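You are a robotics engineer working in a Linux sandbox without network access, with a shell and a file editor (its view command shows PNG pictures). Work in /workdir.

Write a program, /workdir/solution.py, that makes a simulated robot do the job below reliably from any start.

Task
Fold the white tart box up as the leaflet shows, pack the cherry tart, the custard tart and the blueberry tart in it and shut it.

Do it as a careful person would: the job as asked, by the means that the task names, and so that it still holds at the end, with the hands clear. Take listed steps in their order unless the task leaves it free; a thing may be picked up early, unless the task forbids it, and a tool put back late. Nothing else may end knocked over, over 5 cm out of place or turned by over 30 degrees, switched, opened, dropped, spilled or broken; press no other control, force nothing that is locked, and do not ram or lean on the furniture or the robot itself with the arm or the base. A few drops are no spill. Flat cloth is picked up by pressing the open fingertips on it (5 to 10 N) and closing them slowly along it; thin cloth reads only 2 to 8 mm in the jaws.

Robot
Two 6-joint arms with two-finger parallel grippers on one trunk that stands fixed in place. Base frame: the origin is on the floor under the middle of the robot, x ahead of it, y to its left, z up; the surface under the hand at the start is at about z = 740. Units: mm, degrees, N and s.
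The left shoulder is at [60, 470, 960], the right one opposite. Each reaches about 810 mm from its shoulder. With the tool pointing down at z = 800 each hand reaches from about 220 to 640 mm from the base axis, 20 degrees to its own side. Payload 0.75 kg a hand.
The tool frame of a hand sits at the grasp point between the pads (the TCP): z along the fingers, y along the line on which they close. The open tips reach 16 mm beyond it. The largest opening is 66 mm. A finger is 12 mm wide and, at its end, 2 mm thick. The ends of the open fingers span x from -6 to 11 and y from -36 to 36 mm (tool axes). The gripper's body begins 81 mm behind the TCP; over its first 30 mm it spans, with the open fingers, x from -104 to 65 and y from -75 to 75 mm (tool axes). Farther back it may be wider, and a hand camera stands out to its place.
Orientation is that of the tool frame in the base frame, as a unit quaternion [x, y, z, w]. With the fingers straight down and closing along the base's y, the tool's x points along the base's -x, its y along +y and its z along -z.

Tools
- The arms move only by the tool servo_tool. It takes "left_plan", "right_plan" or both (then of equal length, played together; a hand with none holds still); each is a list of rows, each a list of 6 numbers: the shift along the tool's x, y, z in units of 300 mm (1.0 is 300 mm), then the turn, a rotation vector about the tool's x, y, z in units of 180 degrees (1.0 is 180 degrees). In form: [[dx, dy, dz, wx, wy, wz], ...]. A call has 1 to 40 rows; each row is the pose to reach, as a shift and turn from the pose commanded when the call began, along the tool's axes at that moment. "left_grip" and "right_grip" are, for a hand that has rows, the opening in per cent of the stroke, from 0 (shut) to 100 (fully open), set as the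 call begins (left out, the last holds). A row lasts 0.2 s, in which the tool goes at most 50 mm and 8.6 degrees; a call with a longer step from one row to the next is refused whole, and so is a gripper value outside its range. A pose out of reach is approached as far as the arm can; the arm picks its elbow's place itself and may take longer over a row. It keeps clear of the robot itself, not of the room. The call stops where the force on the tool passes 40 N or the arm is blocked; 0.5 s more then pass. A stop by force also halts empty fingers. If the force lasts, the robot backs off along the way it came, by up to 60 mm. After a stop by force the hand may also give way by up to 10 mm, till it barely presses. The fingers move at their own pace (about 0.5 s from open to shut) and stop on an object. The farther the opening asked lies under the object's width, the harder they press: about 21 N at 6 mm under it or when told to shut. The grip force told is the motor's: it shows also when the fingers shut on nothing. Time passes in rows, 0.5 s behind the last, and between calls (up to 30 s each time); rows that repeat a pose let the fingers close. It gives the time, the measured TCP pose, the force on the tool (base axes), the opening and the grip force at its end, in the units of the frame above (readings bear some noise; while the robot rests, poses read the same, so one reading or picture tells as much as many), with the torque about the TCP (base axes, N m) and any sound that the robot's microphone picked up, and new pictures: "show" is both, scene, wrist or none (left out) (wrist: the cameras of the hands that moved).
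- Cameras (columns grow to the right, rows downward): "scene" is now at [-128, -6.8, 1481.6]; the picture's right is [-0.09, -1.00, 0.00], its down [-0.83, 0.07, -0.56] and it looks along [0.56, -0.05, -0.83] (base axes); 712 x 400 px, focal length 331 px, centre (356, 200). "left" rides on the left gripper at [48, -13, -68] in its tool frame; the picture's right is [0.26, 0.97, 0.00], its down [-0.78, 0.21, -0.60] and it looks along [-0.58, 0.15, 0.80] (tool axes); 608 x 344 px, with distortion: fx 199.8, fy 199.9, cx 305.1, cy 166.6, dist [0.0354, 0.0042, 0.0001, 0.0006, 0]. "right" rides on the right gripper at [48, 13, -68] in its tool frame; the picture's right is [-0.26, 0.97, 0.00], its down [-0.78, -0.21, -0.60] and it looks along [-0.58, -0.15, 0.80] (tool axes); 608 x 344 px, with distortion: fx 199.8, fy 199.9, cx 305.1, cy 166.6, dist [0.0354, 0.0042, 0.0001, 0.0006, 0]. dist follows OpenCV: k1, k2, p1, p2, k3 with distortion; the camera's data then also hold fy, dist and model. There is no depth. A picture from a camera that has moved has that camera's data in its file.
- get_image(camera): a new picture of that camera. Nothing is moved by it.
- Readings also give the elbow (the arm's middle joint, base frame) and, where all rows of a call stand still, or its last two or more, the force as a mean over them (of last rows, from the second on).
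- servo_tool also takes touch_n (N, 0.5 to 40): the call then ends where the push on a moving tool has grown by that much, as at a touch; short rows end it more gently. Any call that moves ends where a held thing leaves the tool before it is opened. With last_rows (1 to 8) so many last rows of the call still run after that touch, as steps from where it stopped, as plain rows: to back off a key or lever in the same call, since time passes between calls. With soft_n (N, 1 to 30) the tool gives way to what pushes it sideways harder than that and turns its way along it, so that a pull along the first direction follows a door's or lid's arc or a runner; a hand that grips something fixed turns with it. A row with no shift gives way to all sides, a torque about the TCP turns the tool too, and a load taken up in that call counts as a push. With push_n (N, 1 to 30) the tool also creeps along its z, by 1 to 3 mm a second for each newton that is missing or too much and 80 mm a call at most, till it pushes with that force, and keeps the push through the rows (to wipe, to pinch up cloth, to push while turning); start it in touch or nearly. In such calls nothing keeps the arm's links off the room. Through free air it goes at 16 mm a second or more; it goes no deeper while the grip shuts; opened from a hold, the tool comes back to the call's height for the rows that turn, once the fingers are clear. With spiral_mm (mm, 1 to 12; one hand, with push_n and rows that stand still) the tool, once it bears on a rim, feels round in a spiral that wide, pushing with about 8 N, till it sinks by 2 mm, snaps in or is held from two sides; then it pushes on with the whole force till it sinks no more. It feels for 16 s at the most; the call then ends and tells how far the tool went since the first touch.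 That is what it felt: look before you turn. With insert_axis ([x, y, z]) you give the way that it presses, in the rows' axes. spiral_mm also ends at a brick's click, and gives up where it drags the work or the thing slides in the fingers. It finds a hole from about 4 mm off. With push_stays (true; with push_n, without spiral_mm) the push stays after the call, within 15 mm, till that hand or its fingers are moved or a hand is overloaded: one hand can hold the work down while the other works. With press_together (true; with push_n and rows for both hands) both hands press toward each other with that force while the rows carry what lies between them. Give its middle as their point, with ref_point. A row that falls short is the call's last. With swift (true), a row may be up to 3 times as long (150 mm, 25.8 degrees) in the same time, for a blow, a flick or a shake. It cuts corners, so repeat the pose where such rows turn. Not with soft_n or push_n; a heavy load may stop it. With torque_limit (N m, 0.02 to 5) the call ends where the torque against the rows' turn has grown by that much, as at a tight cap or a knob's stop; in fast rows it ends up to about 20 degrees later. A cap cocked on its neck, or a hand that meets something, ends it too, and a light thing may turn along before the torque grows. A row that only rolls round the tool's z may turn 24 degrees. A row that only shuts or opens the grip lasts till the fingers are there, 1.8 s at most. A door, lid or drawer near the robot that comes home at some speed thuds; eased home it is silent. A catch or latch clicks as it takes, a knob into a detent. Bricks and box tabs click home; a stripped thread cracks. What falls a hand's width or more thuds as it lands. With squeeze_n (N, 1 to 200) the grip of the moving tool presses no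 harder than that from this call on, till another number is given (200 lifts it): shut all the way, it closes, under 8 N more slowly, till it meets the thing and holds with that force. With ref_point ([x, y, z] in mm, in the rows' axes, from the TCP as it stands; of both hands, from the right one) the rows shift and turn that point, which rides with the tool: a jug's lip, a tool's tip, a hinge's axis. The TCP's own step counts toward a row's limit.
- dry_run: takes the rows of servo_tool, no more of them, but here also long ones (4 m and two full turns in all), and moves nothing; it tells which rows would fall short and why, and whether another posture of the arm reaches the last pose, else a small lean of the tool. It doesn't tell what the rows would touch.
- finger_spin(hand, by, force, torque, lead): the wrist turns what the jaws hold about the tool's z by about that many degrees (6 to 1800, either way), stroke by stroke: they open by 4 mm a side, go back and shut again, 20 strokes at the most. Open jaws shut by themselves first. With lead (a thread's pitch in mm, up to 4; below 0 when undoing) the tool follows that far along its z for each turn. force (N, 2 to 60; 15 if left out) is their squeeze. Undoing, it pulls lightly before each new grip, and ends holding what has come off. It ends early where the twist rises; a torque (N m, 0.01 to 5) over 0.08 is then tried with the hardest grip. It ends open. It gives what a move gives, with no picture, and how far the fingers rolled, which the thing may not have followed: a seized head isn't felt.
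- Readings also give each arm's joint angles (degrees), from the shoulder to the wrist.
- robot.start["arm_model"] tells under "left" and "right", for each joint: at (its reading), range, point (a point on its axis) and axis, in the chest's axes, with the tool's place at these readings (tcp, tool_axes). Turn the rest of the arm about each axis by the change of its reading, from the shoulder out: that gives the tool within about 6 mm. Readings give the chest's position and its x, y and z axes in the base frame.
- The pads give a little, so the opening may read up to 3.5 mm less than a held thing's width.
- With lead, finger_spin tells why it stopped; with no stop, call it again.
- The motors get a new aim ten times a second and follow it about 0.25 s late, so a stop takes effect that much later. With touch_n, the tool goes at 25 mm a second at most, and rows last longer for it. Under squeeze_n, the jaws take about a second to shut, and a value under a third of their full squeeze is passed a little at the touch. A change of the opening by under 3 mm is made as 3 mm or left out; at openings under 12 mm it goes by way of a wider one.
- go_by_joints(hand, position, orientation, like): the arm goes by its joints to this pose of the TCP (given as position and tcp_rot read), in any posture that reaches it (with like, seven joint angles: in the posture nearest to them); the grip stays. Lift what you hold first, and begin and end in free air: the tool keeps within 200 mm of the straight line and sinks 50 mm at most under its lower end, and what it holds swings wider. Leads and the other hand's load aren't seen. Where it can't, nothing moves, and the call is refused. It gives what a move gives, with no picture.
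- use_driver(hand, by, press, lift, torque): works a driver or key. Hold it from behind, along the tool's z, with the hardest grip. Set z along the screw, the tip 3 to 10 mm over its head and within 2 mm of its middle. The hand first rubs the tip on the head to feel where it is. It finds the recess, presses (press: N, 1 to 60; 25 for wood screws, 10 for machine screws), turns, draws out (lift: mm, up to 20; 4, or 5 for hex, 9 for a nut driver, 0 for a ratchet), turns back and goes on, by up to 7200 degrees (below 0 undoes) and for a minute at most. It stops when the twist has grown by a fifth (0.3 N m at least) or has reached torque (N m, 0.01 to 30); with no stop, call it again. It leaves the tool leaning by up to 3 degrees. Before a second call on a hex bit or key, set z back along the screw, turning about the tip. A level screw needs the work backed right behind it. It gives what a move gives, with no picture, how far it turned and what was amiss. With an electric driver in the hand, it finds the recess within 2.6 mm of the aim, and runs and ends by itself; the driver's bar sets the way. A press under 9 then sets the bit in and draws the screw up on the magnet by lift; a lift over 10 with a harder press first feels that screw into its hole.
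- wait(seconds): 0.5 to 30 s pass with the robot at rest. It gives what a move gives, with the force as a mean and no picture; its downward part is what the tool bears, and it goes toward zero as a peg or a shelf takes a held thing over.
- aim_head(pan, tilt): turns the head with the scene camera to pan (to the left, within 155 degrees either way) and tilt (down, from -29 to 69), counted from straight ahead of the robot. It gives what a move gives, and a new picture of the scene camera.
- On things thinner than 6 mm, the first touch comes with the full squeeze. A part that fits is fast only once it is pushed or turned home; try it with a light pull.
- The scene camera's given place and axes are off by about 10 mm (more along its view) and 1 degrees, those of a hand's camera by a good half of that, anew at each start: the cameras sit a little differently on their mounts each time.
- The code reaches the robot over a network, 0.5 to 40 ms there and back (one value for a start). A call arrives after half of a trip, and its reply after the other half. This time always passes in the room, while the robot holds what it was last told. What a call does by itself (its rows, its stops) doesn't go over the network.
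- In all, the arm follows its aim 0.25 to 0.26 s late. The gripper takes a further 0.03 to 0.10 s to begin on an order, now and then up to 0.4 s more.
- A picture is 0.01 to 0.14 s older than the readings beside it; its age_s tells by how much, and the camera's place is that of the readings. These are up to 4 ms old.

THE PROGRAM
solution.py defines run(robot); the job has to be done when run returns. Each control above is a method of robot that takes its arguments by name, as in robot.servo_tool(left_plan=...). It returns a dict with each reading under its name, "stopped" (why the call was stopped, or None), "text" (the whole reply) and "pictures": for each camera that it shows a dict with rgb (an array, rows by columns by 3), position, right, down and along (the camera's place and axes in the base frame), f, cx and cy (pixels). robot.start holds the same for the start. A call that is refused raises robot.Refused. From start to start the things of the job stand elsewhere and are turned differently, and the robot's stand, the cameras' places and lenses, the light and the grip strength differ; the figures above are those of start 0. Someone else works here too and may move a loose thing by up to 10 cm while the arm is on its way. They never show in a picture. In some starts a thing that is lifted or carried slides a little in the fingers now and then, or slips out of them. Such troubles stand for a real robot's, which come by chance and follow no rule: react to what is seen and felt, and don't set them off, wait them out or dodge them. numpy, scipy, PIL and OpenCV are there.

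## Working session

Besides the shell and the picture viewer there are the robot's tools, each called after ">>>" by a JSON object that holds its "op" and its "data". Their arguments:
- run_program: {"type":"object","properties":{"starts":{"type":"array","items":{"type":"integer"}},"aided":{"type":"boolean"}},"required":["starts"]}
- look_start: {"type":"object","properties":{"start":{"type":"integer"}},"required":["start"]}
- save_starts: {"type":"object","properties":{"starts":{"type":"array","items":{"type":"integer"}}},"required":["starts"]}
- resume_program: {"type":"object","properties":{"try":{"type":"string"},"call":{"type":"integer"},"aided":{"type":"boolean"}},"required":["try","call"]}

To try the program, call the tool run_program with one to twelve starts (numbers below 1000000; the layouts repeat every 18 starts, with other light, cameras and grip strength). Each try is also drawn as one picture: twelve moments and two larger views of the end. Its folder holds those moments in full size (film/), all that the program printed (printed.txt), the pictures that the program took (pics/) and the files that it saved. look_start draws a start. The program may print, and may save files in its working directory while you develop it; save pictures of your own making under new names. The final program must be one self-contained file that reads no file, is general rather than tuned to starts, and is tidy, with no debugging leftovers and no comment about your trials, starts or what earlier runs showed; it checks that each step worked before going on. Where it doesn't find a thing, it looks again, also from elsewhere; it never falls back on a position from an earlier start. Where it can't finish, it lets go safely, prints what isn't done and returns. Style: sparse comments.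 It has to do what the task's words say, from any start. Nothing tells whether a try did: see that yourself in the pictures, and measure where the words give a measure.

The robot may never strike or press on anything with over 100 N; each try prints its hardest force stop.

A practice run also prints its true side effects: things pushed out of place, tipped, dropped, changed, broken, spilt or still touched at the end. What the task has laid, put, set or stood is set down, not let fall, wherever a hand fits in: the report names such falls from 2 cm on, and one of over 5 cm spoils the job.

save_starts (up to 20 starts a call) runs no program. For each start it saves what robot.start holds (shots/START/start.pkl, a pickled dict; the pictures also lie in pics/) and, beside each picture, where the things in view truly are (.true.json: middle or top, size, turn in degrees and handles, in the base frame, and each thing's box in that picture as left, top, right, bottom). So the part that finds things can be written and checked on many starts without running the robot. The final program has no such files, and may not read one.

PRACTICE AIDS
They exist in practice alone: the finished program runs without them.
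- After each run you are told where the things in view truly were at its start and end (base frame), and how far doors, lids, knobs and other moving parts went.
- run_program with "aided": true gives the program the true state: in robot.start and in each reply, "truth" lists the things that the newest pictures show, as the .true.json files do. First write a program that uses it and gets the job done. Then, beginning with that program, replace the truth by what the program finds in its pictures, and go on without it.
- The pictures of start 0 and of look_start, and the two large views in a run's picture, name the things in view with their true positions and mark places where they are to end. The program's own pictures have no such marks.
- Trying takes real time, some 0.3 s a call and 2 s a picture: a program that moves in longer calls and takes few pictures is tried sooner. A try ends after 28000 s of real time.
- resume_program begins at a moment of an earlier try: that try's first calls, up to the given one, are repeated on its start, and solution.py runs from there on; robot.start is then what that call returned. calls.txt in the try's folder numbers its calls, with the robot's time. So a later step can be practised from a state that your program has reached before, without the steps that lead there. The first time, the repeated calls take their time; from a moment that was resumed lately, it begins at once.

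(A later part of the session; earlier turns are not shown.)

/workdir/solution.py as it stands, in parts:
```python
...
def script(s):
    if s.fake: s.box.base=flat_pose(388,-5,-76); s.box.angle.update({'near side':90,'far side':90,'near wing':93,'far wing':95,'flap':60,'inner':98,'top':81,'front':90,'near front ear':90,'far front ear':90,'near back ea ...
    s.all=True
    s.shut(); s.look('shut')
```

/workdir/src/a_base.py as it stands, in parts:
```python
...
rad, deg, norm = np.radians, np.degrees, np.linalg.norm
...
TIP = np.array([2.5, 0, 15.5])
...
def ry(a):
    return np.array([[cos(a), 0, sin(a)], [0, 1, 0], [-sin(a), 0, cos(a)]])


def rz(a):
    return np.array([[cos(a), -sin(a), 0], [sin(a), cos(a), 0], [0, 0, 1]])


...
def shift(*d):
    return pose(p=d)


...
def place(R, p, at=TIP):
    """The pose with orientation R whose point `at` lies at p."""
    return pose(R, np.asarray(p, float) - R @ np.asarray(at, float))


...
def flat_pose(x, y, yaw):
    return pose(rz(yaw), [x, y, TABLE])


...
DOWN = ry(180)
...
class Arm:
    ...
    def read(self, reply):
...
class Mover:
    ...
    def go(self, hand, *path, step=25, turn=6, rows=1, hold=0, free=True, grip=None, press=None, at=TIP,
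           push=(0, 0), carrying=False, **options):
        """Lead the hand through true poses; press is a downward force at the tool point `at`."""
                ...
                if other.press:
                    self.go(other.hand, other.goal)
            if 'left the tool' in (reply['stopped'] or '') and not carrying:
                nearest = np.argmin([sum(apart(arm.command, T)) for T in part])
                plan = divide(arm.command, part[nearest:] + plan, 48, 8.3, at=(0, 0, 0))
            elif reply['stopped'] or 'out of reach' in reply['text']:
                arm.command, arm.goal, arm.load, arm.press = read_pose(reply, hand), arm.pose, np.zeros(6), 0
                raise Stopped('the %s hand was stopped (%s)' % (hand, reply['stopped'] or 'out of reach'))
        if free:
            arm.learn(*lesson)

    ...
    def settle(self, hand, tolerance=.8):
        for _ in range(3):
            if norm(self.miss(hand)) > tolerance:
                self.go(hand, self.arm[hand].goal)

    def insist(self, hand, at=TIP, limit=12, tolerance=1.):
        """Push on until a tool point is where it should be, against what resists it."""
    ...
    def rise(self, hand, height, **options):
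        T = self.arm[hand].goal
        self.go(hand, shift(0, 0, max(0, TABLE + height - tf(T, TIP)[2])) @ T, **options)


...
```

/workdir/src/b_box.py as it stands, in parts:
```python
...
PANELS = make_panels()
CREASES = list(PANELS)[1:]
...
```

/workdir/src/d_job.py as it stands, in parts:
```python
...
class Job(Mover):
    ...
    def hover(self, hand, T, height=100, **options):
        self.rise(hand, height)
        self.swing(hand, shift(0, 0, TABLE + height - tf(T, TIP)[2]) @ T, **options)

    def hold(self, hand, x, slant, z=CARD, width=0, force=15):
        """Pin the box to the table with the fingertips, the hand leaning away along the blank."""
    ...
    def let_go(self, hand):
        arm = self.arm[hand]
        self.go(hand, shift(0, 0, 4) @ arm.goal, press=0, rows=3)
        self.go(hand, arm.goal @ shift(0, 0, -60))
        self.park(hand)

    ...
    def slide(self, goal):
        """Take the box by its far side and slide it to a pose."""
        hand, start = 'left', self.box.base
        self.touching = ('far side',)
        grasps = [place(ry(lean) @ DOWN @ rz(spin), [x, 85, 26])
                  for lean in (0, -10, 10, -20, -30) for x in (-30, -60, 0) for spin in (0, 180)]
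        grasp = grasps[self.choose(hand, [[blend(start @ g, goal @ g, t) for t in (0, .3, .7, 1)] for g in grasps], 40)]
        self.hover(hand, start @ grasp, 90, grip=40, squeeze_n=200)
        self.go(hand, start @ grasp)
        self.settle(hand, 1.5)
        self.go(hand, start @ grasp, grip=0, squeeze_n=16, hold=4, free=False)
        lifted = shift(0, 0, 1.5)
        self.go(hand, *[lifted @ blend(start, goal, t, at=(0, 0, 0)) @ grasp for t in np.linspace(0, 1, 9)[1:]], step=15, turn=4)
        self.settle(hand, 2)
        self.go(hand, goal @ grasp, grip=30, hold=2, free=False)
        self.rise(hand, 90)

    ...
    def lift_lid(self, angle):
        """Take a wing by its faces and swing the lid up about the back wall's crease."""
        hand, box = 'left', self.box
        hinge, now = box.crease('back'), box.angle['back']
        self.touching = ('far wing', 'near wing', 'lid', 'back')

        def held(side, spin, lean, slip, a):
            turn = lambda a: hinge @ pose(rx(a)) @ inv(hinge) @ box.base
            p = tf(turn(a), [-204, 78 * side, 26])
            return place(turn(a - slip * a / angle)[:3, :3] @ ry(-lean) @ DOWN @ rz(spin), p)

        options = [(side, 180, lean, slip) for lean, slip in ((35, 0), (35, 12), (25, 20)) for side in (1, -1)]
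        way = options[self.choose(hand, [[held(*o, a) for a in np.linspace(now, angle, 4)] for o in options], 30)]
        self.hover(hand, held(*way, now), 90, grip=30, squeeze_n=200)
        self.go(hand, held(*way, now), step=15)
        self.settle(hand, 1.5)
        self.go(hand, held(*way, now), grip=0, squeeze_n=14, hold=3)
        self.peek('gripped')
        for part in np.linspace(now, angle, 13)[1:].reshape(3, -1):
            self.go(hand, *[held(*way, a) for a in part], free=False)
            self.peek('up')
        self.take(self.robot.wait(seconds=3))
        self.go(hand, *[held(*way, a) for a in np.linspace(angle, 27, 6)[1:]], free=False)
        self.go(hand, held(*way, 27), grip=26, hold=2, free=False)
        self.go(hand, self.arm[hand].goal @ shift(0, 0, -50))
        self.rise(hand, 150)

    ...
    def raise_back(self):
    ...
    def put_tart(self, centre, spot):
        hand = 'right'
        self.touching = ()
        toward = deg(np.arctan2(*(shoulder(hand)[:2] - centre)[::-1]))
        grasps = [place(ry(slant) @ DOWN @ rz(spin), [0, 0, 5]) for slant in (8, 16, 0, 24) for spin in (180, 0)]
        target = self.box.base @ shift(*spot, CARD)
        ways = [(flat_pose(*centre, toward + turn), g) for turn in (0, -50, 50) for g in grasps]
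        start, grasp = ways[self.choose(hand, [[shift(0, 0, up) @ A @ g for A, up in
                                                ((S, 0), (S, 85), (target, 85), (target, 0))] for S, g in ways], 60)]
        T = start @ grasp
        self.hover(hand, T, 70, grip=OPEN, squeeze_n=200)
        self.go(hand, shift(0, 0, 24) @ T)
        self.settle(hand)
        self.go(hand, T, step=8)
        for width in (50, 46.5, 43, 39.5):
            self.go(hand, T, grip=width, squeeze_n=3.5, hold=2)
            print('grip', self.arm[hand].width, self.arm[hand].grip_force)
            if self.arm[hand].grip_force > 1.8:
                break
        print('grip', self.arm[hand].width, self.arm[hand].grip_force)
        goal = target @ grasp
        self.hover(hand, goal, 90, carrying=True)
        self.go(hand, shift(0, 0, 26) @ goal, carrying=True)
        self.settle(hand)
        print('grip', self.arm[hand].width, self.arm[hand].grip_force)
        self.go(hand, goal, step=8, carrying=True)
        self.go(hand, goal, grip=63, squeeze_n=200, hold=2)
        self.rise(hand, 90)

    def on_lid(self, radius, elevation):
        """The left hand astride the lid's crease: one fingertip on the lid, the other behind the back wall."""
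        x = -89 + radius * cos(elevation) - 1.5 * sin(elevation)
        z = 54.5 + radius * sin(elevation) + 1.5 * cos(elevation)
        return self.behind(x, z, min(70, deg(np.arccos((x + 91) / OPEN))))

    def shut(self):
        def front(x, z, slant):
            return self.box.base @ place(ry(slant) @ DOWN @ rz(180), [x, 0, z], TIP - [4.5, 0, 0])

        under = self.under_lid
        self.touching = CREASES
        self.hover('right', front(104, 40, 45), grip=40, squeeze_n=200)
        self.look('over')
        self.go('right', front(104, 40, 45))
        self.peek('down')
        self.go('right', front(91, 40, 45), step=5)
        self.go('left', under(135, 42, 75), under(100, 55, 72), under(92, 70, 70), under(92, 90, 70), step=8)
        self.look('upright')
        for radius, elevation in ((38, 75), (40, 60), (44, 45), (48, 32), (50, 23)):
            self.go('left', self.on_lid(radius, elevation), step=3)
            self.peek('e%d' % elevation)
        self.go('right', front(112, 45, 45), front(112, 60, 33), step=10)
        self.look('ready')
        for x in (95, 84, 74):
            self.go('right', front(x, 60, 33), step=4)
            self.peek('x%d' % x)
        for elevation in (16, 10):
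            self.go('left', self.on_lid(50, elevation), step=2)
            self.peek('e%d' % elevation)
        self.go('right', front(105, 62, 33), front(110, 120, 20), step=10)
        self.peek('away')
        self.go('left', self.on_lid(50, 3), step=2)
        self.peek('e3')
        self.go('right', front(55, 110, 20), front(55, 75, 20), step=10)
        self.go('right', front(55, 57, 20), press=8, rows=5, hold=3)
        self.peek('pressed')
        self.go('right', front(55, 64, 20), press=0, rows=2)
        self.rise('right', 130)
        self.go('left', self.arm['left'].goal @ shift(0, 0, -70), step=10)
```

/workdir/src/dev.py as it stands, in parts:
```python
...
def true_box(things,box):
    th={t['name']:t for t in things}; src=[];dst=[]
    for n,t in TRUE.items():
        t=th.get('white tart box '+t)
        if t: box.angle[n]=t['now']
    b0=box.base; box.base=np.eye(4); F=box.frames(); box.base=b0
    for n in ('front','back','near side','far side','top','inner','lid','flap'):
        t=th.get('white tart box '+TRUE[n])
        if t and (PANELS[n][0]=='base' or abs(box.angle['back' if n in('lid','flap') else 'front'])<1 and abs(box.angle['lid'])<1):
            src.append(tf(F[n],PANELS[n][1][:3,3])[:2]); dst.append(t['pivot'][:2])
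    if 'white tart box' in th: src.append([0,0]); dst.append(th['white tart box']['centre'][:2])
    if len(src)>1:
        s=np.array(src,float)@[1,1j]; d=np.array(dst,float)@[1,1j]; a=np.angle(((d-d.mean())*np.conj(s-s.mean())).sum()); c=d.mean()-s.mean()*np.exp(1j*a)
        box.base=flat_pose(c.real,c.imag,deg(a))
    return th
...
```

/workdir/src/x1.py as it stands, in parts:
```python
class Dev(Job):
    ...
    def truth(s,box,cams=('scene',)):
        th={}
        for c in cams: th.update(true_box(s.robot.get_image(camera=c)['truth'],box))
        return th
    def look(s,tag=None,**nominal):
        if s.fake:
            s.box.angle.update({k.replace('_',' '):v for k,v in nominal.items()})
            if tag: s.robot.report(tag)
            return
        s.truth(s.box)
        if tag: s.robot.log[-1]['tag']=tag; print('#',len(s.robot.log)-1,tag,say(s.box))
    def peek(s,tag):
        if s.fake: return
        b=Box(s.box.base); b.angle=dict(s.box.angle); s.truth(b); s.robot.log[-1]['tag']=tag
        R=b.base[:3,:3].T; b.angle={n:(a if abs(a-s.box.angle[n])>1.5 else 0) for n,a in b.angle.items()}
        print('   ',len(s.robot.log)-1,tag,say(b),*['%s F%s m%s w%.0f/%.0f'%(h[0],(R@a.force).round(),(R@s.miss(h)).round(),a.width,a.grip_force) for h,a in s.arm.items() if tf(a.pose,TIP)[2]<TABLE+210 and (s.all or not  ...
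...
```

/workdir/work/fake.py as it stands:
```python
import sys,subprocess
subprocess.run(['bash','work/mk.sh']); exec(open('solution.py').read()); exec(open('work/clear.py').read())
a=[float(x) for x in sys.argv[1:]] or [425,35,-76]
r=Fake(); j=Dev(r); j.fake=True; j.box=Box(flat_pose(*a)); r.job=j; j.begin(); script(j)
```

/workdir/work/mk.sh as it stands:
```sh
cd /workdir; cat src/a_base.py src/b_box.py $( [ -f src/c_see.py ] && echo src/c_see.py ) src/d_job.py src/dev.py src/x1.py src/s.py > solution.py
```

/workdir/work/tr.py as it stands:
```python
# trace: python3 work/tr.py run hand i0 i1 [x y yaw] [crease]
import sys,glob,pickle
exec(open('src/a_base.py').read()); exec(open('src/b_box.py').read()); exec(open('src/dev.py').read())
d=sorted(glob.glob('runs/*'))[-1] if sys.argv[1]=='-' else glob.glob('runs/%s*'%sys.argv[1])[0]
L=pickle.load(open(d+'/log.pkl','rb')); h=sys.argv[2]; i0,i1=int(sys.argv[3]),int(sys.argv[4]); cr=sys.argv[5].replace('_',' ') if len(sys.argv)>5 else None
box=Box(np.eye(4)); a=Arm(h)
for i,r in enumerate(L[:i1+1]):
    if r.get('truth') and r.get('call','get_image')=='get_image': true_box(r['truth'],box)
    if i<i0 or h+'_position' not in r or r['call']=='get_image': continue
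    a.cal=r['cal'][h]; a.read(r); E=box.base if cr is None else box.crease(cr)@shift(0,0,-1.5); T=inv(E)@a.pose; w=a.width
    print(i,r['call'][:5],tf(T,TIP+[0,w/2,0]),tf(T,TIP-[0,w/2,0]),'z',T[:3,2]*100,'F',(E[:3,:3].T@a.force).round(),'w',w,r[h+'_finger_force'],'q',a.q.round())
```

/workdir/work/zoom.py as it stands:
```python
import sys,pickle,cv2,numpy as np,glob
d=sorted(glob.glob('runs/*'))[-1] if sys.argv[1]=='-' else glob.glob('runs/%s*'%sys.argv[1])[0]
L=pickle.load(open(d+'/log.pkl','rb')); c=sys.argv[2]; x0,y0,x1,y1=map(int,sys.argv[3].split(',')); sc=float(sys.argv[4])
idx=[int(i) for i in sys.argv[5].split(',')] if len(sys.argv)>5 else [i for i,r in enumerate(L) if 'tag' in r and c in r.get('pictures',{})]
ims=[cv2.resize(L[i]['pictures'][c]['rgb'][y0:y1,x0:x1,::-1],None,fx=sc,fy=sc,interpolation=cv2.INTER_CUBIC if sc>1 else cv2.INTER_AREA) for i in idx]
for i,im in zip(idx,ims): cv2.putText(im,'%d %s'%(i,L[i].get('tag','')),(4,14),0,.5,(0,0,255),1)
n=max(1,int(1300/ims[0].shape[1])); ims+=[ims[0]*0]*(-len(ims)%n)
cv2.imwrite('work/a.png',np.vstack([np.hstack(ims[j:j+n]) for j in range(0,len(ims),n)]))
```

```bash
cd /workdir && python3 - <<'E'
s=open('src/dev.py').read()
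s=s.replace("    b0=box.base; box.base=np.eye(4)","    if box.angle['top']>60 and box.angle['front']==0: box.angle['front']=90.\n    b0=box.base; box.base=np.eye(4)")
s=s.replace("if t and (PANELS[n][0]=='base' or abs(box.angle['back' if n in('lid','flap') else 'front'])<1 and abs(box.angle['lid'])<1):","if t and PANELS[n][0]=='base':")
open('src/dev.py','w').write(s)
s=open('src/a_base.py').read()
s=s.replace("        if free:\n            arm.learn","        if free and norm(arm.force) < 4:\n            arm.learn")
open('src/a_base.py','w').write(s)
s=open('src/d_job.py').read()
s=s.replace("""        self.look('ready')
""","""        self.settle('right')
        self.look('ready')
""")
s=s.replace("            print('grip', self.arm[hand].width, self.arm[hand].grip_force)\n","").replace("        print('grip', self.arm[hand].width, self.arm[hand].grip_force)\n","")
open('src/d_job.py','w').write(s)
E
cat > src/s.py <<'E'
def script(s):
    if s.fake: s.box.base=flat_pose(396,-23,-76); s.box.angle.update({'near side':90,'far side':90,'near wing':93,'far wing':95,'flap':60,'inner':98,'top':81,'front':90,'near front ear':90,'far front ear':90,'near back ear':87,'far back ear':87,'back':18}); s.hold('right',30,15)
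    else: s.go('right',s.arm['right'].goal,press=15,rows=3)
    s.raise_back(); s.look('raised',back=48)
    s.let_go('right')
    for n,spot in (('cherry',(-38,-26)),('custard',(32,-26)),('blueberry',(0,28))):
        if s.fake: c={'cherry':(278,-252),'custard':(487,-296),'blueberry':(589,-265)}[n]
        else:
            if n=='cherry': th=s.truth(s.box)
            c=th[n+' tart']['centre'][:2]
        s.put_tart(np.array(c,float),spot)
    s.all=True; s.look('packed')
    s.shut(); s.look('shut')
E
bash work/mk.sh
```

```text
(no output)
```

>>> {"op": "resume_program", "data": {"try": "051_start8", "call": 547, "aided": true}}

```text
start 8: the program ran to its end; ended at 973 s after 128 calls; force stops 0; side effects: tart box lid is still touched; picture: runs/055_start8/film.png
truly, at the start (base frame, mm): white tart box middle [397.0, 5.0, 741.0], turned -4.0 degrees; cherry tart middle [278.0, -252.0, 751.0], turned 103.0 degrees; white tart box inside top [397.0, 6.0, 743.0], turned -4.0 degrees; custard tart middle [487.0, -296.0, 751.0], turned 114.0 degrees; blueberry tart middle [589.0, -265.0, 751.0], turned 117.0 degrees; white tart box left side middle [286.0, 12.0, 741.0], turned to -0.0 degrees (shut 90.0, open 0.0); white tart box left back ear middle [294.0, 127.0, 741.0], turned to 0.0 degrees (shut 90.0, open 0.0); white tart box left front ear middle [279.0, -103.0, 741.0], turned to -0.0 degrees (shut 90.0, open 0.0); white tart box back wall middle [404.0, 120.0, 741.0], turned to -0.0 degrees (shut 90.0, open 0.0); white tart box inner wall middle [385.0, -170.0, 741.0], turned to -0.0 degrees (shut 90.0, open 0.0); white tart box front wall middle [389.0, -111.0, 741.0], turned to -0.0 degrees (shut 90.0, open 0.0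); white tart box wall top middle [387.0, -141.0, 741.0], turned to -0.0 degrees (shut 90.0, open 0.0); white tart box left lid wing middle [312.0, 240.0, 741.0], turned to 0.0 degrees (shut 90.0, open 0.0); white tart box right side middle [507.0, -3.0, 741.0], turned to -0.0 degrees (shut 90.0, open 0.0); white tart box lid middle [411.0, 230.0, 741.0], turned to 0.0 degrees (shut 90.0, open 0.0); white tart box right back ear middle [514.0, 112.0, 741.0], turned to 0.0 degrees (shut 90.0, open 0.0)
truly, at the end (base frame, mm): white tart box middle [402.0, -45.0, 741.0], turned 12.0 degrees; custard tart middle [484.0, -289.0, 751.0], turned 114.0 degrees; white tart box lid flap middle [419.0, -121.0, 868.0], turned to 33.2 degrees (shut 90.0, open 0.0); white tart box lid middle [398.0, -27.0, 832.0], turned to 68.6 degrees (shut 90.0, open 0.0); white tart box back wall middle [382.0, 44.0, 768.0], turned to 84.7 degrees (shut 90.0, open 0.0); white tart box wall top middle [420.0, -129.0, 795.0], turned to 81.7 degrees (shut 90.0, open 0.0); white tart box left back ear middle [330.0, 27.0, 768.0], turned to 89.2 degrees (shut 90.0, open 0.0); white tart box right back ear middle [437.0, 51.0, 768.0], turned to 89.3 degrees (shut 90.0, open 0.0); white tart box left lid wing middle [324.0, -55.0, 815.0], turned to 93.2 degrees (shut 90.0, open 0.0); white tart box right lid wing middle [478.0, -22.0, 815.0], turned to 90.0 degrees (shut 90.0, open 0.0); white tart box inner wall middle [420.0, -125.0, 769.0], turned to 97.4 degrees (shut 90.0, open 0.0); white tart box front wall middle [421.0, -132.0, 768.0], turned to 89.5 degrees (shut 90.0, open 0.0); white tart box left side middle [320.0, -63.0, 768.0], turned to 89.2 degrees (shut 90.0, open 0.0); leaflet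 middle [721.0, 162.0, 873.0], turned -88.0 degrees
truly, parts that move: white tart box left side turns from 90 (shut) to 0 (open) degrees: -0 at the start, -0 to 89.3 on the way, 89.2 at the end; white tart box left back ear turns from 90 (shut) to 0 (open) degrees: 0 at the start, 0 to 90.1 on the way, 89.2 at the end; white tart box left front ear turns from 90 (shut) to 0 (open) degrees: -0 at the start, -0 to -0 on the way, -0 at the end; white tart box back wall turns from 90 (shut) to 0 (open) degrees: -0 at the start, -0 to 90.5 on the way, 84.7 at the end; white tart box inner wall turns from 90 (shut) to 0 (open) degrees: -0 at the start, -0 to 97.7 on the way, 97.4 at the end; white tart box front wall turns from 90 (shut) to 0 (open) degrees: -0 at the start, -0 to 90 on the way, 89.5 at the end; white tart box wall top turns from 90 (shut) to 0 (open) degrees: -0 at the start, -0 to 81.7 on the way, 81.7 at the end; white tart box left lid wing turns from 90 (shut) to 0 (open) degrees: 0 at the start, 0 to 93.3 on the way, 93.2 at the end

# 20 raised (395.0 -21.3 -75.1) fro=90 top=82 inn=98 bac=43 fla=59 ns=89 nw=93 nbe=86 fs=90 fw=90 fbe=87
  NOTE 33 stopped in row 5 (right hand): the held thing left the tool
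  NOTE 35 stopped in row 5 (right hand): the held thing left the tool
  NOTE 54 stopped in row 1 (right hand): the held thing left the tool
  NOTE 71 stopped in row 5 (right hand): the held thing left the tool
# 84 packed (393.9 -24.0 -75.3) fro=90 top=82 inn=98 bac=43 fla=59 ns=89 nw=93 nbe=86 fs=90 fw=90 fbe=87
# 87 over (393.9 -24.0 -75.3) fro=90 top=82 inn=98 bac=43 fla=59 ns=89 nw=93 nbe=86 fs=90 fw=90 fbe=87
    89 down (393.9 -24.0 -75.3)  l F[-0.  0.  0.] m[-1. -0. -1.] w66/0 r F[-1.  2. -1.] m[-2.  5.  5.] w40/0
# 92 upright (394.4 -25.0 -75.4) fro=90 top=82 inn=98 bac=88 lid=4 fla=59 ns=89 nw=93 nbe=90 fs=90 fw=90 fbe=90
    94 e75 (395.4 -26.6 -76.0) bac=90 lid=12 l F[-2. -1. -0.] m[1. 4. 5.] w66/0 r F[1. 1. 0.] m[3. 7. 3.] w40/0
    96 e60 (395.7 -28.4 -76.5) bac=90 lid=22 l F[-3. -1.  2.] m[1. 4. 5.] w66/0 r F[1. 2. 0.] m[4. 8. 3.] w40/0
    98 e45 (396.2 -30.6 -76.4) bac=90 lid=34 l F[-2.  0. -2.] m[-0.  4.  3.] w65/0 r F[ 2. -1.  0.] m[6. 9. 3.] w40/0
    100 e32 (396.0 -30.9 -76.3) bac=90 lid=48 l F[-0.  1.  1.] m[0. 3. 3.] w66/0 r F[2. 1. 0.] m[7. 9. 3.] w40/0
    102 e23 (395.8 -30.9 -76.3) bac=90 lid=59 l F[-0.  1.  1.] m[1. 2. 3.] w66/1 r F[1. 1. 1.] m[6. 9. 3.] w40/0
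# 107 ready (395.8 -30.9 -76.3) fro=90 top=82 inn=98 bac=90 lid=58 fla=59 ns=89 nw=93 nbe=90 fs=90 fw=90 fbe=90
    109 x95 (395.8 -30.9 -76.3)  l F[0. 1. 1.] m[1. 2. 3.] w66/0 r F[ 1. -1. -0.] m[ 1.  0. -0.] w40/0
    111 x84 (395.8 -30.9 -76.3)  l F[0. 2. 0.] m[1. 2. 3.] w66/0 r F[-1.  2. -1.] m[-1.  3.  2.] w40/0
    113 x74 (396.0 -31.1 -76.3) fla=64 l F[-3.  1.  3.] m[1. 2. 3.] w66/0 r F[ 3.  0. -1.] m[5. 3. 0.] w40/1
    115 e16 (401.1 -38.7 -77.4) lid=55 fla=70 l F[-7. -1. 10.] m[ 2.  5. 11.] w66/1 r F[ 3. -0. -1.] m[8. 6. 1.] w40/1
    117 e10 (403.9 -43.7 -77.2) lid=54 fla=75 l F[-5.  0. 11.] m[ 6.  7. 16.] w66/1 r F[ 4.  0. -2.] m[10.  6.  1.] w40/0
    119 away (403.9 -43.7 -77.2)  l F[-0.  2.  2.] m[ 5.  6. 14.] w66/1 r F[-0.  2.  1.] m[-1.  0.  2.] w40/0
    121 e3 (403.1 -44.2 -77.4) lid=73 l F[0. 0. 1.] m[3. 2. 6.] w66/0 r F[-1.  1. -0.] m[-1.  1.  2.] w40/0
    124 pressed (403.0 -44.0 -77.6) lid=89 fla=11 l F[0. 0. 0.] m[3. 1. 6.] w66/0 r F[-1.  1.  9.] m[-2.  3.  5.] w40/0
# 128 shut (402.0 -45.0 -77.6) fro=90 top=82 inn=97 bac=85 lid=69 fla=33 ns=89 nw=93 nbe=89 fs=90 fw=90 fbe=89
```

```bash
cd /workdir && python3 work/tr.py - right 28 37 | cut -c1-130; python3 work/tr.py - right 49 58 | cut -c1-130;  python3 work/tr.py - right 67 75 | cut -c1-130
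```

```text
28 servo [ 165.2 -187.3   28. ] [ 222.1 -153.8   28. ] z [   0.2   -0.4 -100. ] F [-0.  0. -1.] w 66.0 0.2 q [ 46.  15. 131.  -3. 
29 servo [ 163.1 -184.5   29.3] [ 220.1 -151.2   29.6] z [   0.3    0.4 -100. ] F [ 0.  0. -2.] w 66.0 0.0 q [ 47.  15. 130.  -3. 
30 servo [ 163.5 -185.2   29.4] [ 220.1 -151.4   29.4] z [   0.1   -0.2 -100. ] F [-1.  0.  0.] w 66.0 0.1 q [ 46.  15. 130.  -3. 
31 servo [ 164.1 -185.4    4.7] [ 221.1 -152.     4.8] z [   0.2   -0.2 -100. ] F [ 1. -0.  1.] w 66.0 0.1 q [ 46.  20. 130.  -3. 
32 servo [ 170.7 -180.5    4.9] [ 213.8 -155.     5. ] z [   0.2    0.2 -100. ] F [ 0. -0. -0.] w 50.1 1.0 q [ 46.  20. 130.  -3. 
33 servo [ 172.2 -179.5    5. ] [ 212.2 -155.8    5.1] z [   0.1    0.2 -100. ] F [ 0. -0. -1.] w 46.5 0.9 q [ 46.  20. 130.  -3. 
34 servo [ 171.5 -179.8    6.3] [ 211.4 -155.9    6.1] z [  -0.5   -0.  -100. ] F [-1. -1. -2.] w 46.5 1.5 q [ 46.  20. 130.  -2. 
35 servo [ 172.8 -177.6    6.3] [ 210.1 -155.7    6.3] z [  -0.3    0.4 -100. ] F [-0.  0. -1.] w 43.2 2.6 q [ 46.  20. 130.  -2. 
36 servo [ 172.3 -177.7    6.4] [ 209.4 -155.5    6.3] z [  -0.5    0.4 -100. ] F [ 0. -1. -1.] w 43.2 2.9 q [ 46.  20. 130.  -2. 
37 servo [ 173.  -178.    94.2] [ 210.4 -156.4   94.2] z [  -0.8    1.2 -100. ] F [-1. -1. -0.] w 43.2 3.0 q [ 46.   5. 128.  -2. 
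49 servo [245.4  18.8  30.4] [310.7  28.2  29.9] z [  -0.8    0.1 -100. ] F [ 1. -1. -1.] w 66.0 0.0 q [24. 36. 92. -2. 51.  2.]
50 servo [245.4  18.1  30.3] [310.7  27.9  29.7] z [  -0.9   -0.1 -100. ] F [ 1. -2. -0.] w 66.0 0.0 q [24. 36. 92. -2. 51.  1.]
51 servo [245.5  18.5  29.3] [310.8  28.   28.9] z [  -0.7   -0.1 -100. ] F [-1.  2. -1.] w 66.0 0.0 q [24. 36. 91. -2. 51.  1.]
52 servo [245.9  17.9   6.7] [311.1  27.8   6.3] z [  -0.7    0.2 -100. ] F [ 0. -2.  0.] w 66.0 0.1 q [24. 38. 92. -2. 48.  1.]
53 servo [254.1  18.8   6.6] [304.5  26.6   6.3] z [  -0.6   -0.2 -100. ] F [-0. -0. -0.] w 51.0 7.8 q [24. 38. 92. -2. 48.  1.]
54 servo [254.5  18.4  17.3] [303.8  25.6  17. ] z [  -0.5   -1.1 -100. ] F [ 1.  0. -1.] w 49.8 1.3 q [24. 37. 91. -2. 50.  1.]
55 servo [255.9  21.4  94.6] [304.8  28.7  94.7] z [  -0.     1.7 -100. ] F [0. 1. 0.] w 49.5 0.0 q [24. 29. 90. -3. 59.  2.]
56 servo [ 32.7 -50.7  91.1] [32.5 -1.2 91.6] z [   1.    1. -100.] F [ 1. -2.  1.] w 49.5 0.0 q [ 54.  39.  72.  -3.  68. -50.]
57 servo [ 33.7 -49.6  34.4] [33.6 -0.1 34.9] z [   0.4    1.1 -100. ] F [-0.  1. -0.] w 49.5 0.0 q [ 54.  44.  75.  -3.  60. -50.
58 servo [ 33.7 -50.3  34.5] [33.5 -0.8 34.6] z [   0.8    0.2 -100. ] F [ 1. -1. -0.] w 49.5 0.0 q [ 54.  44.  74.  -3.  61. -50.
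67 servo [250.2 126.6  30. ] [315.5 133.9  29.7] z [  -0.5    0.4 -100. ] F [ 0. -2. -0.] w 65.7 0.0 q [22. 56. 51. -2. 71.  2.]
68 servo [250.1 126.3  29.1] [315.3 134.2  29.1] z [   0.1    0.4 -100. ] F [-1.  4. -1.] w 65.7 0.0 q [22. 56. 51. -3. 71.  1.]
69 servo [248.6 125.9  29.8] [313.9 133.2  29.3] z [  -0.8    0.  -100. ] F [ 1. -2. -0.] w 65.7 0.1 q [22. 56. 51. -2. 71.  2.]
70 servo [250.  127.    5.3] [315.3 134.7   5.3] z [  -0.1    0.6 -100. ] F [-0.  1. -0.] w 65.7 0.2 q [22. 59. 52. -3. 68.  1.]
71 servo [257.7 127.7   5.9] [306.3 133.3   5.8] z [  -0.3    0.2 -100. ] F [-0.  1. -0.] w 48.9 0.9 q [22. 59. 51. -2. 69.  1.]
72 servo [257.2 126.8   6.5] [305.8 132.3   6.2] z [  -0.6   -0.4 -100. ] F [-0. -0. -1.] w 48.9 1.6 q [22. 59. 51. -2. 69.  2.]
73 servo [259.  128.1   8.5] [304.9 133.4   8.3] z [  -0.4    0.8 -100. ] F [-0.  2. -0.] w 46.2 0.0 q [22. 58. 52. -2. 68.  1.]
74 servo [260.  127.8   8.8] [303.8 132.8   8.7] z [  -0.3    0.4 -100. ] F [-0.  0.  0.] w 44.1 2.4 q [22. 58. 52. -2. 69.  2.]
75 servo [260.1 127.   89.1] [303.9 132.2  89. ] z [  -0.3    0.1 -100. ] F [-1.  6. -1.] w 44.1 1.9 q [22. 52. 48. -2. 79.  1.]
```

```bash
cd /workdir && python3 - <<'E'
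s=open('src/d_job.py').read()
a=s.index("        for width in (50, 46.5"); b=s.index("        goal = target @ grasp")
s=s[:a]+"        self.go(hand, T, grip=0, squeeze_n=3, hold=8)\n"+s[b:]
s=s.replace(", carrying=True)",")")
a=s.index("        for radius, elevation in ((38, 75)"); b=s.index("        self.go('right', front(55, 110, 20)")
s=s[:a]+'''        self.go('left', *[self.on_lid(*p) for p in ((38, 75), (40, 60), (44, 45), (48, 33))], step=3)
        self.go('right', front(115, 45, 45), front(115, 60, 23), step=10)
        aim = 33

        def tilt_lid(want):
            nonlocal aim
            for _ in range(4):
                self.look('lid', lid=90 - want)
                error = want - (180 - self.box.angle['back'] - self.box.angle['lid'])
                if abs(error) < 2:
                    break
                aim += np.clip(error, -12, 6) * .85
                self.go('left', self.on_lid(50, aim), step=2, free=False)

        tilt_lid(19)
        self.go('right', front(112, 60, 23))
        self.settle('right')
        for x in (95, 84, 75):
            self.go('right', front(x, 60, 23), step=4)
            self.peek('x%d' % x)
        self.insist('right', limit=8)
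        self.peek('insisted')
        for _ in range(2):
            aim -= 6
            self.go('left', self.on_lid(50, aim), step=2, free=False)
            self.peek('lower')
        self.go('right', front(105, 62, 23), front(115, 120, 20), step=10)
        self.look('away')
        self.go('left', self.on_lid(50, aim - 5), step=2, free=False)
        self.peek('e3')
'''+s[b:]
open('src/d_job.py','w').write(s)
E
cat > src/s.py <<'E'
def script(s):
    if s.fake: s.box.base=flat_pose(396,-23,-76); s.box.angle.update({'near side':90,'far side':90,'near wing':93,'far wing':95,'flap':60,'inner':98,'top':81,'front':90,'near front ear':90,'far front ear':90,'near back ear':87,'far back ear':87,'back':43})
    else: s.put_tart(np.array([484.,-289]),(32,-26))
    s.all=True; s.look('packed')
    s.shut(); s.look('shut')
E
python3 work/fake.py
```

```text
packed                 t=  0 
over                   t=  6 
upright                t= 20 table 8 l rail
lid                    t= 26 table 20 l rail
lid                    t= 27 
lid                    t= 29 J5 20 l
lid                    t= 31 J5 19 l
away                   t= 45 J5 19 l
shut                   t= 56 
```

>>> {"op": "resume_program", "data": {"try": "055_start8", "call": 631, "aided": true}}

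```text
start 8: the program ran to its end; ended at 1022 s after 65 calls; force stops 0; side effects: none; picture: runs/056_start8/film.png
truly, at the start (base frame, mm): white tart box middle [397.0, 5.0, 741.0], turned -4.0 degrees; cherry tart middle [278.0, -252.0, 751.0], turned 103.0 degrees; white tart box inside top [397.0, 6.0, 743.0], turned -4.0 degrees; custard tart middle [487.0, -296.0, 751.0], turned 114.0 degrees; blueberry tart middle [589.0, -265.0, 751.0], turned 117.0 degrees; white tart box left side middle [286.0, 12.0, 741.0], turned to -0.0 degrees (shut 90.0, open 0.0); white tart box left back ear middle [294.0, 127.0, 741.0], turned to 0.0 degrees (shut 90.0, open 0.0); white tart box left front ear middle [279.0, -103.0, 741.0], turned to -0.0 degrees (shut 90.0, open 0.0); white tart box back wall middle [404.0, 120.0, 741.0], turned to -0.0 degrees (shut 90.0, open 0.0); white tart box inner wall middle [385.0, -170.0, 741.0], turned to -0.0 degrees (shut 90.0, open 0.0); white tart box front wall middle [389.0, -111.0, 741.0], turned to -0.0 degrees (shut 90.0, open 0.0); white tart box wall top middle [387.0, -141.0, 741.0], turned to -0.0 degrees (shut 90.0, open 0.0); white tart box left lid wing middle [312.0, 240.0, 741.0], turned to 0.0 degrees (shut 90.0, open 0.0); white tart box right side middle [507.0, -3.0, 741.0], turned to -0.0 degrees (shut 90.0, open 0.0); white tart box lid middle [411.0, 230.0, 741.0], turned to 0.0 degrees (shut 90.0, open 0.0); white tart box right back ear middle [514.0, 112.0, 741.0], turned to 0.0 degrees (shut 90.0, open 0.0)
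truly, at the end (base frame, mm): white tart box middle [459.0, -234.0, 741.0], turned 11.0 degrees; cherry tart middle [423.0, -194.0, 754.0], turned 157.0 degrees; white tart box inside top [458.0, -232.0, 743.0], turned 11.0 degrees; custard tart middle [435.0, -274.0, 754.0], turned -170.0 degrees; blueberry tart middle [493.0, -229.0, 754.0], turned -159.0 degrees; white tart box lid middle [428.0, -81.0, 858.0], turned to 25.0 degrees (shut 90.0, open 0.0); white tart box back wall middle [438.0, -128.0, 760.0], turned to 44.8 degrees (shut 90.0, open 0.0); white tart box left lid wing middle [353.0, -114.0, 868.0], turned to 86.7 degrees (shut 90.0, open 0.0); white tart box right lid wing middle [508.0, -83.0, 868.0], turned to 94.6 degrees (shut 90.0, open 0.0); white tart box left back ear middle [388.0, -158.0, 768.0], turned to 86.4 degrees (shut 90.0, open 0.0); white tart box wall top middle [475.0, -318.0, 795.0], turned to 81.5 degrees (shut 90.0, open 0.0); white tart box right back ear middle [495.0, -138.0, 768.0], turned to 87.2 degrees (shut 90.0, open 0.0); white tart box lid flap middle [426.0, -72.0, 946.0], turned to 84.3 degrees (shut 90.0, open 0.0); white tart box left side middle [376.0, -250.0, 768.0], turned to 89.2 degrees (shut 90.0, open 0.0); white tart box right side middle [541.0, -217.0, 768.0], turned to 90.3 degrees (shut 90.0, open 0.0); white tart box inner wall middle [475.0, -314.0, 769.0], turned to 97.6 degrees (shut 90.0, open 0.0)
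truly, parts that move: white tart box left side turns from 90 (shut) to 0 (open) degrees: -0 at the start, -0 to 89.3 on the way, 89.2 at the end; white tart box left back ear turns from 90 (shut) to 0 (open) degrees: 0 at the start, 0 to 91.9 on the way, 86.4 at the end; white tart box left front ear turns from 90 (shut) to 0 (open) degrees: -0 at the start, -0 to -0 on the way, -0 at the end; white tart box back wall turns from 90 (shut) to 0 (open) degrees: -0 at the start, -0 to 90.6 on the way, 44.8 at the end; white tart box inner wall turns from 90 (shut) to 0 (open) degrees: -0 at the start, -0 to 97.7 on the way, 97.6 at the end; white tart box front wall turns from 90 (shut) to 0 (open) degrees: -0 at the start, -0 to -0 on the way, -0 at the end; white tart box wall top turns from 90 (shut) to 0 (open) degrees: -0 at the start, -0 to 81.5 on the way, 81.5 at the end; white tart box left lid wing turns from 90 (shut) to 0 (open) degrees: 0 at the start, 0 to 93.3 on the way, 86.7 at the end
# 3 begin (393.9 -24.0 -75.3) fro=90 top=82 inn=98 bac=42 fla=59 ns=89 nw=93 nbe=86 fs=90 fw=90 fbe=87
# 21 packed (393.9 -24.0 -75.3) fro=90 top=82 inn=98 bac=41 fla=59 ns=89 nw=93 nbe=86 fs=90 fw=90 fbe=87
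# 24 over (393.9 -24.0 -75.3) fro=90 top=82 inn=98 bac=41 fla=59 ns=89 nw=93 nbe=86 fs=90 fw=90 fbe=87
    26 down (393.9 -24.0 -75.3)  l F[-0.  0.  1.] m[-1. -1. -3.] w66/0 r F[-0.  2. -1.] m[0. 3. 1.] w40/0
# 29 upright (394.0 -24.3 -75.1) fro=90 top=82 inn=98 bac=87 lid=2 fla=59 ns=89 nw=93 nbe=89 fs=90 fw=90 fbe=89
# 32 lid (396.7 -35.3 -75.9) fro=90 top=82 inn=98 bac=90 lid=47 fla=59 ns=89 nw=93 nbe=90 fs=90 fw=90 fbe=90
# 34 lid (398.7 -58.6 -75.9) fro=90 top=82 inn=98 bac=90 lid=49 fla=59 ns=89 nw=93 nbe=90 fs=90 fw=90 fbe=90
# 36 lid (408.9 -84.6 -76.6) fro=90 top=82 inn=98 bac=90 lid=47 fla=73 ns=89 nw=93 nbe=90 fs=90 fw=90 fbe=90
# 38 lid (421.0 -120.0 -77.6) fro=90 top=82 inn=98 bac=90 lid=38 fla=108 ns=89 nw=93 nbe=90 fs=90 fw=90 fbe=90
    44 x95 (437.9 -157.8 -77.9) lid=46 fla=97 nw=87 fw=95 l F[-4. -1. 12.] m[ 3. 10. 16.] w66/1 r F[ 1.  2. -1.] m[ 3.  3. -1.] w40/0
    46 x84 (437.9 -158.3 -77.9) lid=44 nw=87 fw=95 l F[-5. -1. 12.] m[ 3. 10. 17.] w66/1 r F[ 1.  0. -2.] m[ 3.  1. -0.] w40/0
    48 x75 (438.0 -159.0 -78.3) lid=42 fla=119 nw=87 fw=95 l F[-5. -1. 12.] m[ 3. 10. 17.] w66/1 r F[ 2.  0. -0.] m[ 3.  1. -1.] w40/0
    50 insisted (438.0 -159.0 -78.3) lid=42 fla=121 nw=87 fw=95 l F[-4. -0. 12.] m[ 3. 10. 17.] w66/1 r F[ 2.  0. -2.] m[ 3.  1. -1.] w40/0
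    52 lower (438.1 -159.5 -78.1) lid=42 fla=121 nw=87 fw=95 l F[-9. -3. 16.] m[ 5. 11. 22.] w66/1 r F[ 1. -1. -0.] m[ 3.  0. -1.] w40/0
    54 lower (438.7 -161.0 -78.4) lid=42 fla=122 nw=87 fw=95 l F[-5. -1. 16.] m[ 8. 11. 27.] w66/1 r F[ 1. -0. -2.] m[ 3.  0. -1.] w40/0
# 56 away (439.0 -161.8 -78.3) fro=90 top=82 inn=98 bac=90 lid=42 fla=45 ns=89 nw=87 nbe=90 fs=90 fw=95 fbe=90
    58 e3 (458.4 -232.1 -79.1) bac=65 lid=26 fla=84 nbe=88 fbe=88 l F[-6. -2. 10.] m[ 1.  6. 11.] w65/0 r F[-0.  1.  0.] m[-1. -1.  0.] w40/0
    61 pressed (458.4 -232.4 -79.4) bac=65 lid=28 fla=127 nbe=88 fbe=88 l F[-5. -1.  9.] m[ 1.  6. 11.] w65/0 r F[0. 0. 3.] m[-0. -1. -1.] w40/0
# 65 shut (458.6 -233.6 -78.7) fro=90 top=82 inn=98 bac=45 lid=25 fla=84 ns=89 nw=87 nbe=86 fs=90 fw=95 fbe=87
```

```bash
cd /workdir && python3 - <<'E'
s=open('src/d_job.py').read()
a=s.index("    def shut(self):")
s=s[:a]+'''    def shut(self):
        def front(x, z, slant):
            return self.box.base @ place(ry(slant) @ DOWN @ rz(180), [x, 0, z], TIP - [4.5, 0, 0])

        under = self.under_lid
        self.touching = CREASES
        self.hover('right', front(80, 70, 45), grip=40, squeeze_n=200)
        self.look('over')
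        self.go('right', front(80, 70, 45))
        self.settle('right')
        self.go('right', front(80, 63, 45), press=14, rows=4)
        self.go('left', under(135, 42, 75), under(100, 55, 72), under(92, 70, 70), under(92, 90, 70), step=8)
        self.look('upright')
        self.go('left', *[self.on_lid(*p) for p in ((38, 75), (40, 60), (44, 45), (50, 33))], step=3)
        aim = 33

        def tilt_lid(want, tries=3):
            nonlocal aim
            for _ in range(tries):
                self.look('lid', lid=90 - want)
                error = want - (180 - self.box.angle['back'] - self.box.angle['lid'])
                if abs(error) < 2:
                    break
                aim += np.clip(error, -10, 6) * .85
                self.go('left', self.on_lid(50, aim), step=2, free=False)

        tilt_lid(28)
        self.go('right', front(80, 66, 45), press=0, rows=2)
        self.go('right', front(115, 68, 45), front(115, 66, 23), step=10)
        tilt_lid(19)
        self.go('right', front(108, 64, 23))
        self.settle('right')
        for x, z in ((95, 63), (84, 61), (75, 60)):
            self.go('right', front(x, z, 23), step=4)
            self.peek('x%d' % x)
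        self.insist('right', limit=8)
        self.peek('insisted')
        tilt_lid(9, 4)
        self.go('right', front(105, 62, 23), front(115, 120, 20), step=10)
        self.look('away')
        self.go('right', front(55, 110, 20), front(55, 85, 20), step=10)
        self.go('right', front(55, 59, 20), press=8, rows=5, hold=3)
        self.peek('pressed')
        self.go('left', self.arm['left'].goal @ shift(0, 0, -70), step=10)
        self.go('right', front(55, 66, 20), press=0, rows=2)
        self.rise('right', 130)
'''
open('src/d_job.py','w').write(s)
E
sed -i '/put_tart/d; s/look(.packed.)/look()/' src/s.py; python3 work/fake.py | tail -4
```

```text
lid                    t= 47 table 8 l rail
lid                    t= 49 table -10 l rail
away                   t= 53 table -28 l rail
shut                   t= 63 table -23 l rail
```

>>> {"op": "resume_program", "data": {"try": "056_start8", "call": 652, "aided": true}}

```text
start 8: the program ran to its end; ended at 1020 s after 55 calls; force stops 0; side effects: none; picture: runs/057_start8/film.png
truly, at the start (base frame, mm): white tart box middle [397.0, 5.0, 741.0], turned -4.0 degrees; cherry tart middle [278.0, -252.0, 751.0], turned 103.0 degrees; white tart box inside top [397.0, 6.0, 743.0], turned -4.0 degrees; custard tart middle [487.0, -296.0, 751.0], turned 114.0 degrees; blueberry tart middle [589.0, -265.0, 751.0], turned 117.0 degrees; white tart box left side middle [286.0, 12.0, 741.0], turned to -0.0 degrees (shut 90.0, open 0.0); white tart box left back ear middle [294.0, 127.0, 741.0], turned to 0.0 degrees (shut 90.0, open 0.0); white tart box left front ear middle [279.0, -103.0, 741.0], turned to -0.0 degrees (shut 90.0, open 0.0); white tart box back wall middle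 [404.0, 120.0, 741.0], turned to -0.0 degrees (shut 90.0, open 0.0); white tart box inner wall middle [385.0, -170.0, 741.0], turned to -0.0 degrees (shut 90.0, open 0.0); white tart box front wall middle [389.0, -111.0, 741.0], turned to -0.0 degrees (shut 90.0, open 0.0); white tart box wall top middle [387.0, -141.0, 741.0], turned to -0.0 degrees (shut 90.0, open 0.0); white tart box left lid wing middle [312.0, 240.0, 741.0], turned to 0.0 degrees (shut 90.0, open 0.0); white tart box right side middle [507.0, -3.0, 741.0], turned to -0.0 degrees (shut 90.0, open 0.0); white tart box lid middle [411.0, 230.0, 741.0], turned to 0.0 degrees (shut 90.0, open 0.0); white tart box right back ear middle [514.0, 112.0, 741.0], turned to 0.0 degrees (shut 90.0, open 0.0)
truly, at the end (base frame, mm): white tart box back wall middle [390.0, 34.0, 768.0], turned to 87.7 degrees (shut 90.0, open 0.0); white tart box wall top middle [426.0, -138.0, 795.0], turned to 81.9 degrees (shut 90.0, open 0.0); white tart box lid middle [407.0, -47.0, 791.0], turned to 94.5 degrees (shut 90.0, open 0.0); white tart box inner wall middle [425.0, -134.0, 769.0], turned to 97.3 degrees (shut 90.0, open 0.0); white tart box front wall middle [426.0, -141.0, 768.0], turned to 89.5 degrees (shut 90.0, open 0.0); white tart box lid flap middle [424.0, -130.0, 766.0], turned to 85.3 degrees (shut 90.0, open 0.0); white tart box left lid wing middle [330.0, -66.0, 770.0], turned to 92.8 degrees (shut 90.0, open 0.0); white tart box right lid wing middle [485.0, -33.0, 770.0], turned to 90.0 degrees (shut 90.0, open 0.0); white tart box left side middle [326.0, -71.0, 768.0], turned to 89.6 degrees (shut 90.0, open 0.0); white tart box right side middle [490.0, -37.0, 768.0], turned to 90.3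 degrees (shut 90.0, open 0.0); leaflet middle [721.0, 162.0, 873.0], turned -88.0 degrees
truly, parts that move: white tart box left side turns from 90 (shut) to 0 (open) degrees: -0 at the start, -0 to 89.6 on the way, 89.6 at the end; white tart box left back ear turns from 90 (shut) to 0 (open) degrees: 0 at the start, 0 to 90.1 on the way, 89.5 at the end; white tart box left front ear turns from 90 (shut) to 0 (open) degrees: -0 at the start, -0 to -0 on the way, -0 at the end; white tart box back wall turns from 90 (shut) to 0 (open) degrees: -0 at the start, -0 to 90.5 on the way, 87.7 at the end; white tart box inner wall turns from 90 (shut) to 0 (open) degrees: -0 at the start, -0 to 97.6 on the way, 97.3 at the end; white tart box front wall turns from 90 (shut) to 0 (open) degrees: -0 at the start, -0 to 89.5 on the way, 89.5 at the end; white tart box wall top turns from 90 (shut) to 0 (open) degrees: -0 at the start, -0 to 81.9 on the way, 81.9 at the end; white tart box left lid wing turns from 90 (shut) to 0 (open) degrees: 0 at the start, 0 to 93.2 on the way, 92.8 at the end
# 3 begin (393.9 -24.0 -75.3) fro=90 top=82 inn=98 bac=41 fla=59 ns=89 nw=93 nbe=86 fs=90 fw=90 fbe=87
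# 7 over (393.9 -24.0 -75.3) fro=90 top=82 inn=98 bac=40 fla=59 ns=89 nw=93 nbe=86 fs=90 fw=90 fbe=87
# 14 upright (393.9 -24.0 -75.3) fro=90 top=82 inn=98 bac=86 lid=3 fla=59 ns=89 nw=93 nbe=89 fs=90 fw=90 fbe=89
# 16 lid (393.9 -24.0 -75.3) fro=90 top=82 inn=98 bac=90 lid=58 fla=59 ns=89 nw=93 nbe=90 fs=90 fw=90 fbe=90
# 18 lid (393.9 -24.0 -75.3) fro=90 top=82 inn=98 bac=90 lid=62 fla=59 ns=89 nw=93 nbe=90 fs=90 fw=90 fbe=90
# 21 lid (394.0 -24.5 -75.1) fro=90 top=82 inn=98 bac=90 lid=62 fla=59 ns=89 nw=93 nbe=90 fs=90 fw=90 fbe=90
# 23 lid (394.0 -29.8 -75.1) fro=90 top=82 inn=98 bac=90 lid=66 fla=59 ns=89 nw=93 nbe=90 fs=90 fw=90 fbe=90
# 25 lid (394.7 -34.3 -75.2) fro=90 top=82 inn=98 bac=90 lid=72 fla=59 ns=89 nw=93 nbe=90 fs=90 fw=90 fbe=90
    29 x95 (395.0 -34.3 -75.1) fla=68 l F[-2. -1.  3.] m[-1.  1. -3.] w66/0 r F[ 0.  3. -0.] m[ 4.  3. -1.] w39/0
    31 x84 (395.0 -34.8 -75.1) lid=68 fla=83 l F[-4.  0.  3.] m[-0.  1. -2.] w66/1 r F[ 2.  1. -2.] m[ 5.  3. -0.] w40/0
    33 x75 (394.9 -35.0 -75.3) lid=68 l F[-2. -1.  3.] m[-0.  1. -1.] w66/1 r F[ 1.  2. -1.] m[ 4.  2. -0.] w39/0
    38 insisted (393.8 -35.9 -76.3) lid=67 l F[-1.  0.  2.] m[-0.  1. -1.] w66/0 r F[ 2.  0. -1.] m[ 3. -0. -0.] w40/0
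# 39 lid (393.8 -35.9 -76.3) fro=90 top=82 inn=98 bac=90 lid=67 fla=59 ns=89 nw=93 nbe=90 fs=90 fw=90 fbe=90
# 41 lid (397.3 -43.9 -76.2) fro=90 top=82 inn=98 bac=89 lid=70 fla=59 ns=89 nw=93 nbe=90 fs=90 fw=90 fbe=90
# 43 lid (403.7 -50.6 -76.6) fro=90 top=82 inn=98 bac=90 lid=71 fla=59 ns=89 nw=93 nbe=90 fs=90 fw=90 fbe=90
# 45 lid (410.4 -57.2 -77.3) fro=90 top=82 inn=98 bac=90 lid=72 fla=59 ns=89 nw=93 nbe=90 fs=90 fw=90 fbe=90
# 48 away (414.1 -63.6 -78.7) fro=90 top=82 inn=97 bac=88 lid=93 fla=59 ns=89 nw=93 nbe=90 fs=90 fw=90 fbe=90
    51 pressed (414.1 -63.6 -78.7)  l F[1. 1. 3.] m[2. 4. 9.] w66/2 r F[0. 0. 2.] m[ 1. -4. -5.] w40/0
# 55 shut (408.0 -54.0 -78.3) fro=90 top=82 inn=97 bac=88 lid=94 fla=59 ns=90 nw=93 nbe=90 fs=90 fw=90 fbe=90
```

```bash
cd /workdir && python3 work/zoom.py - scene 230,120,450,290 1.9 25,33,39,45,48,55
```

```text
(no output)
```

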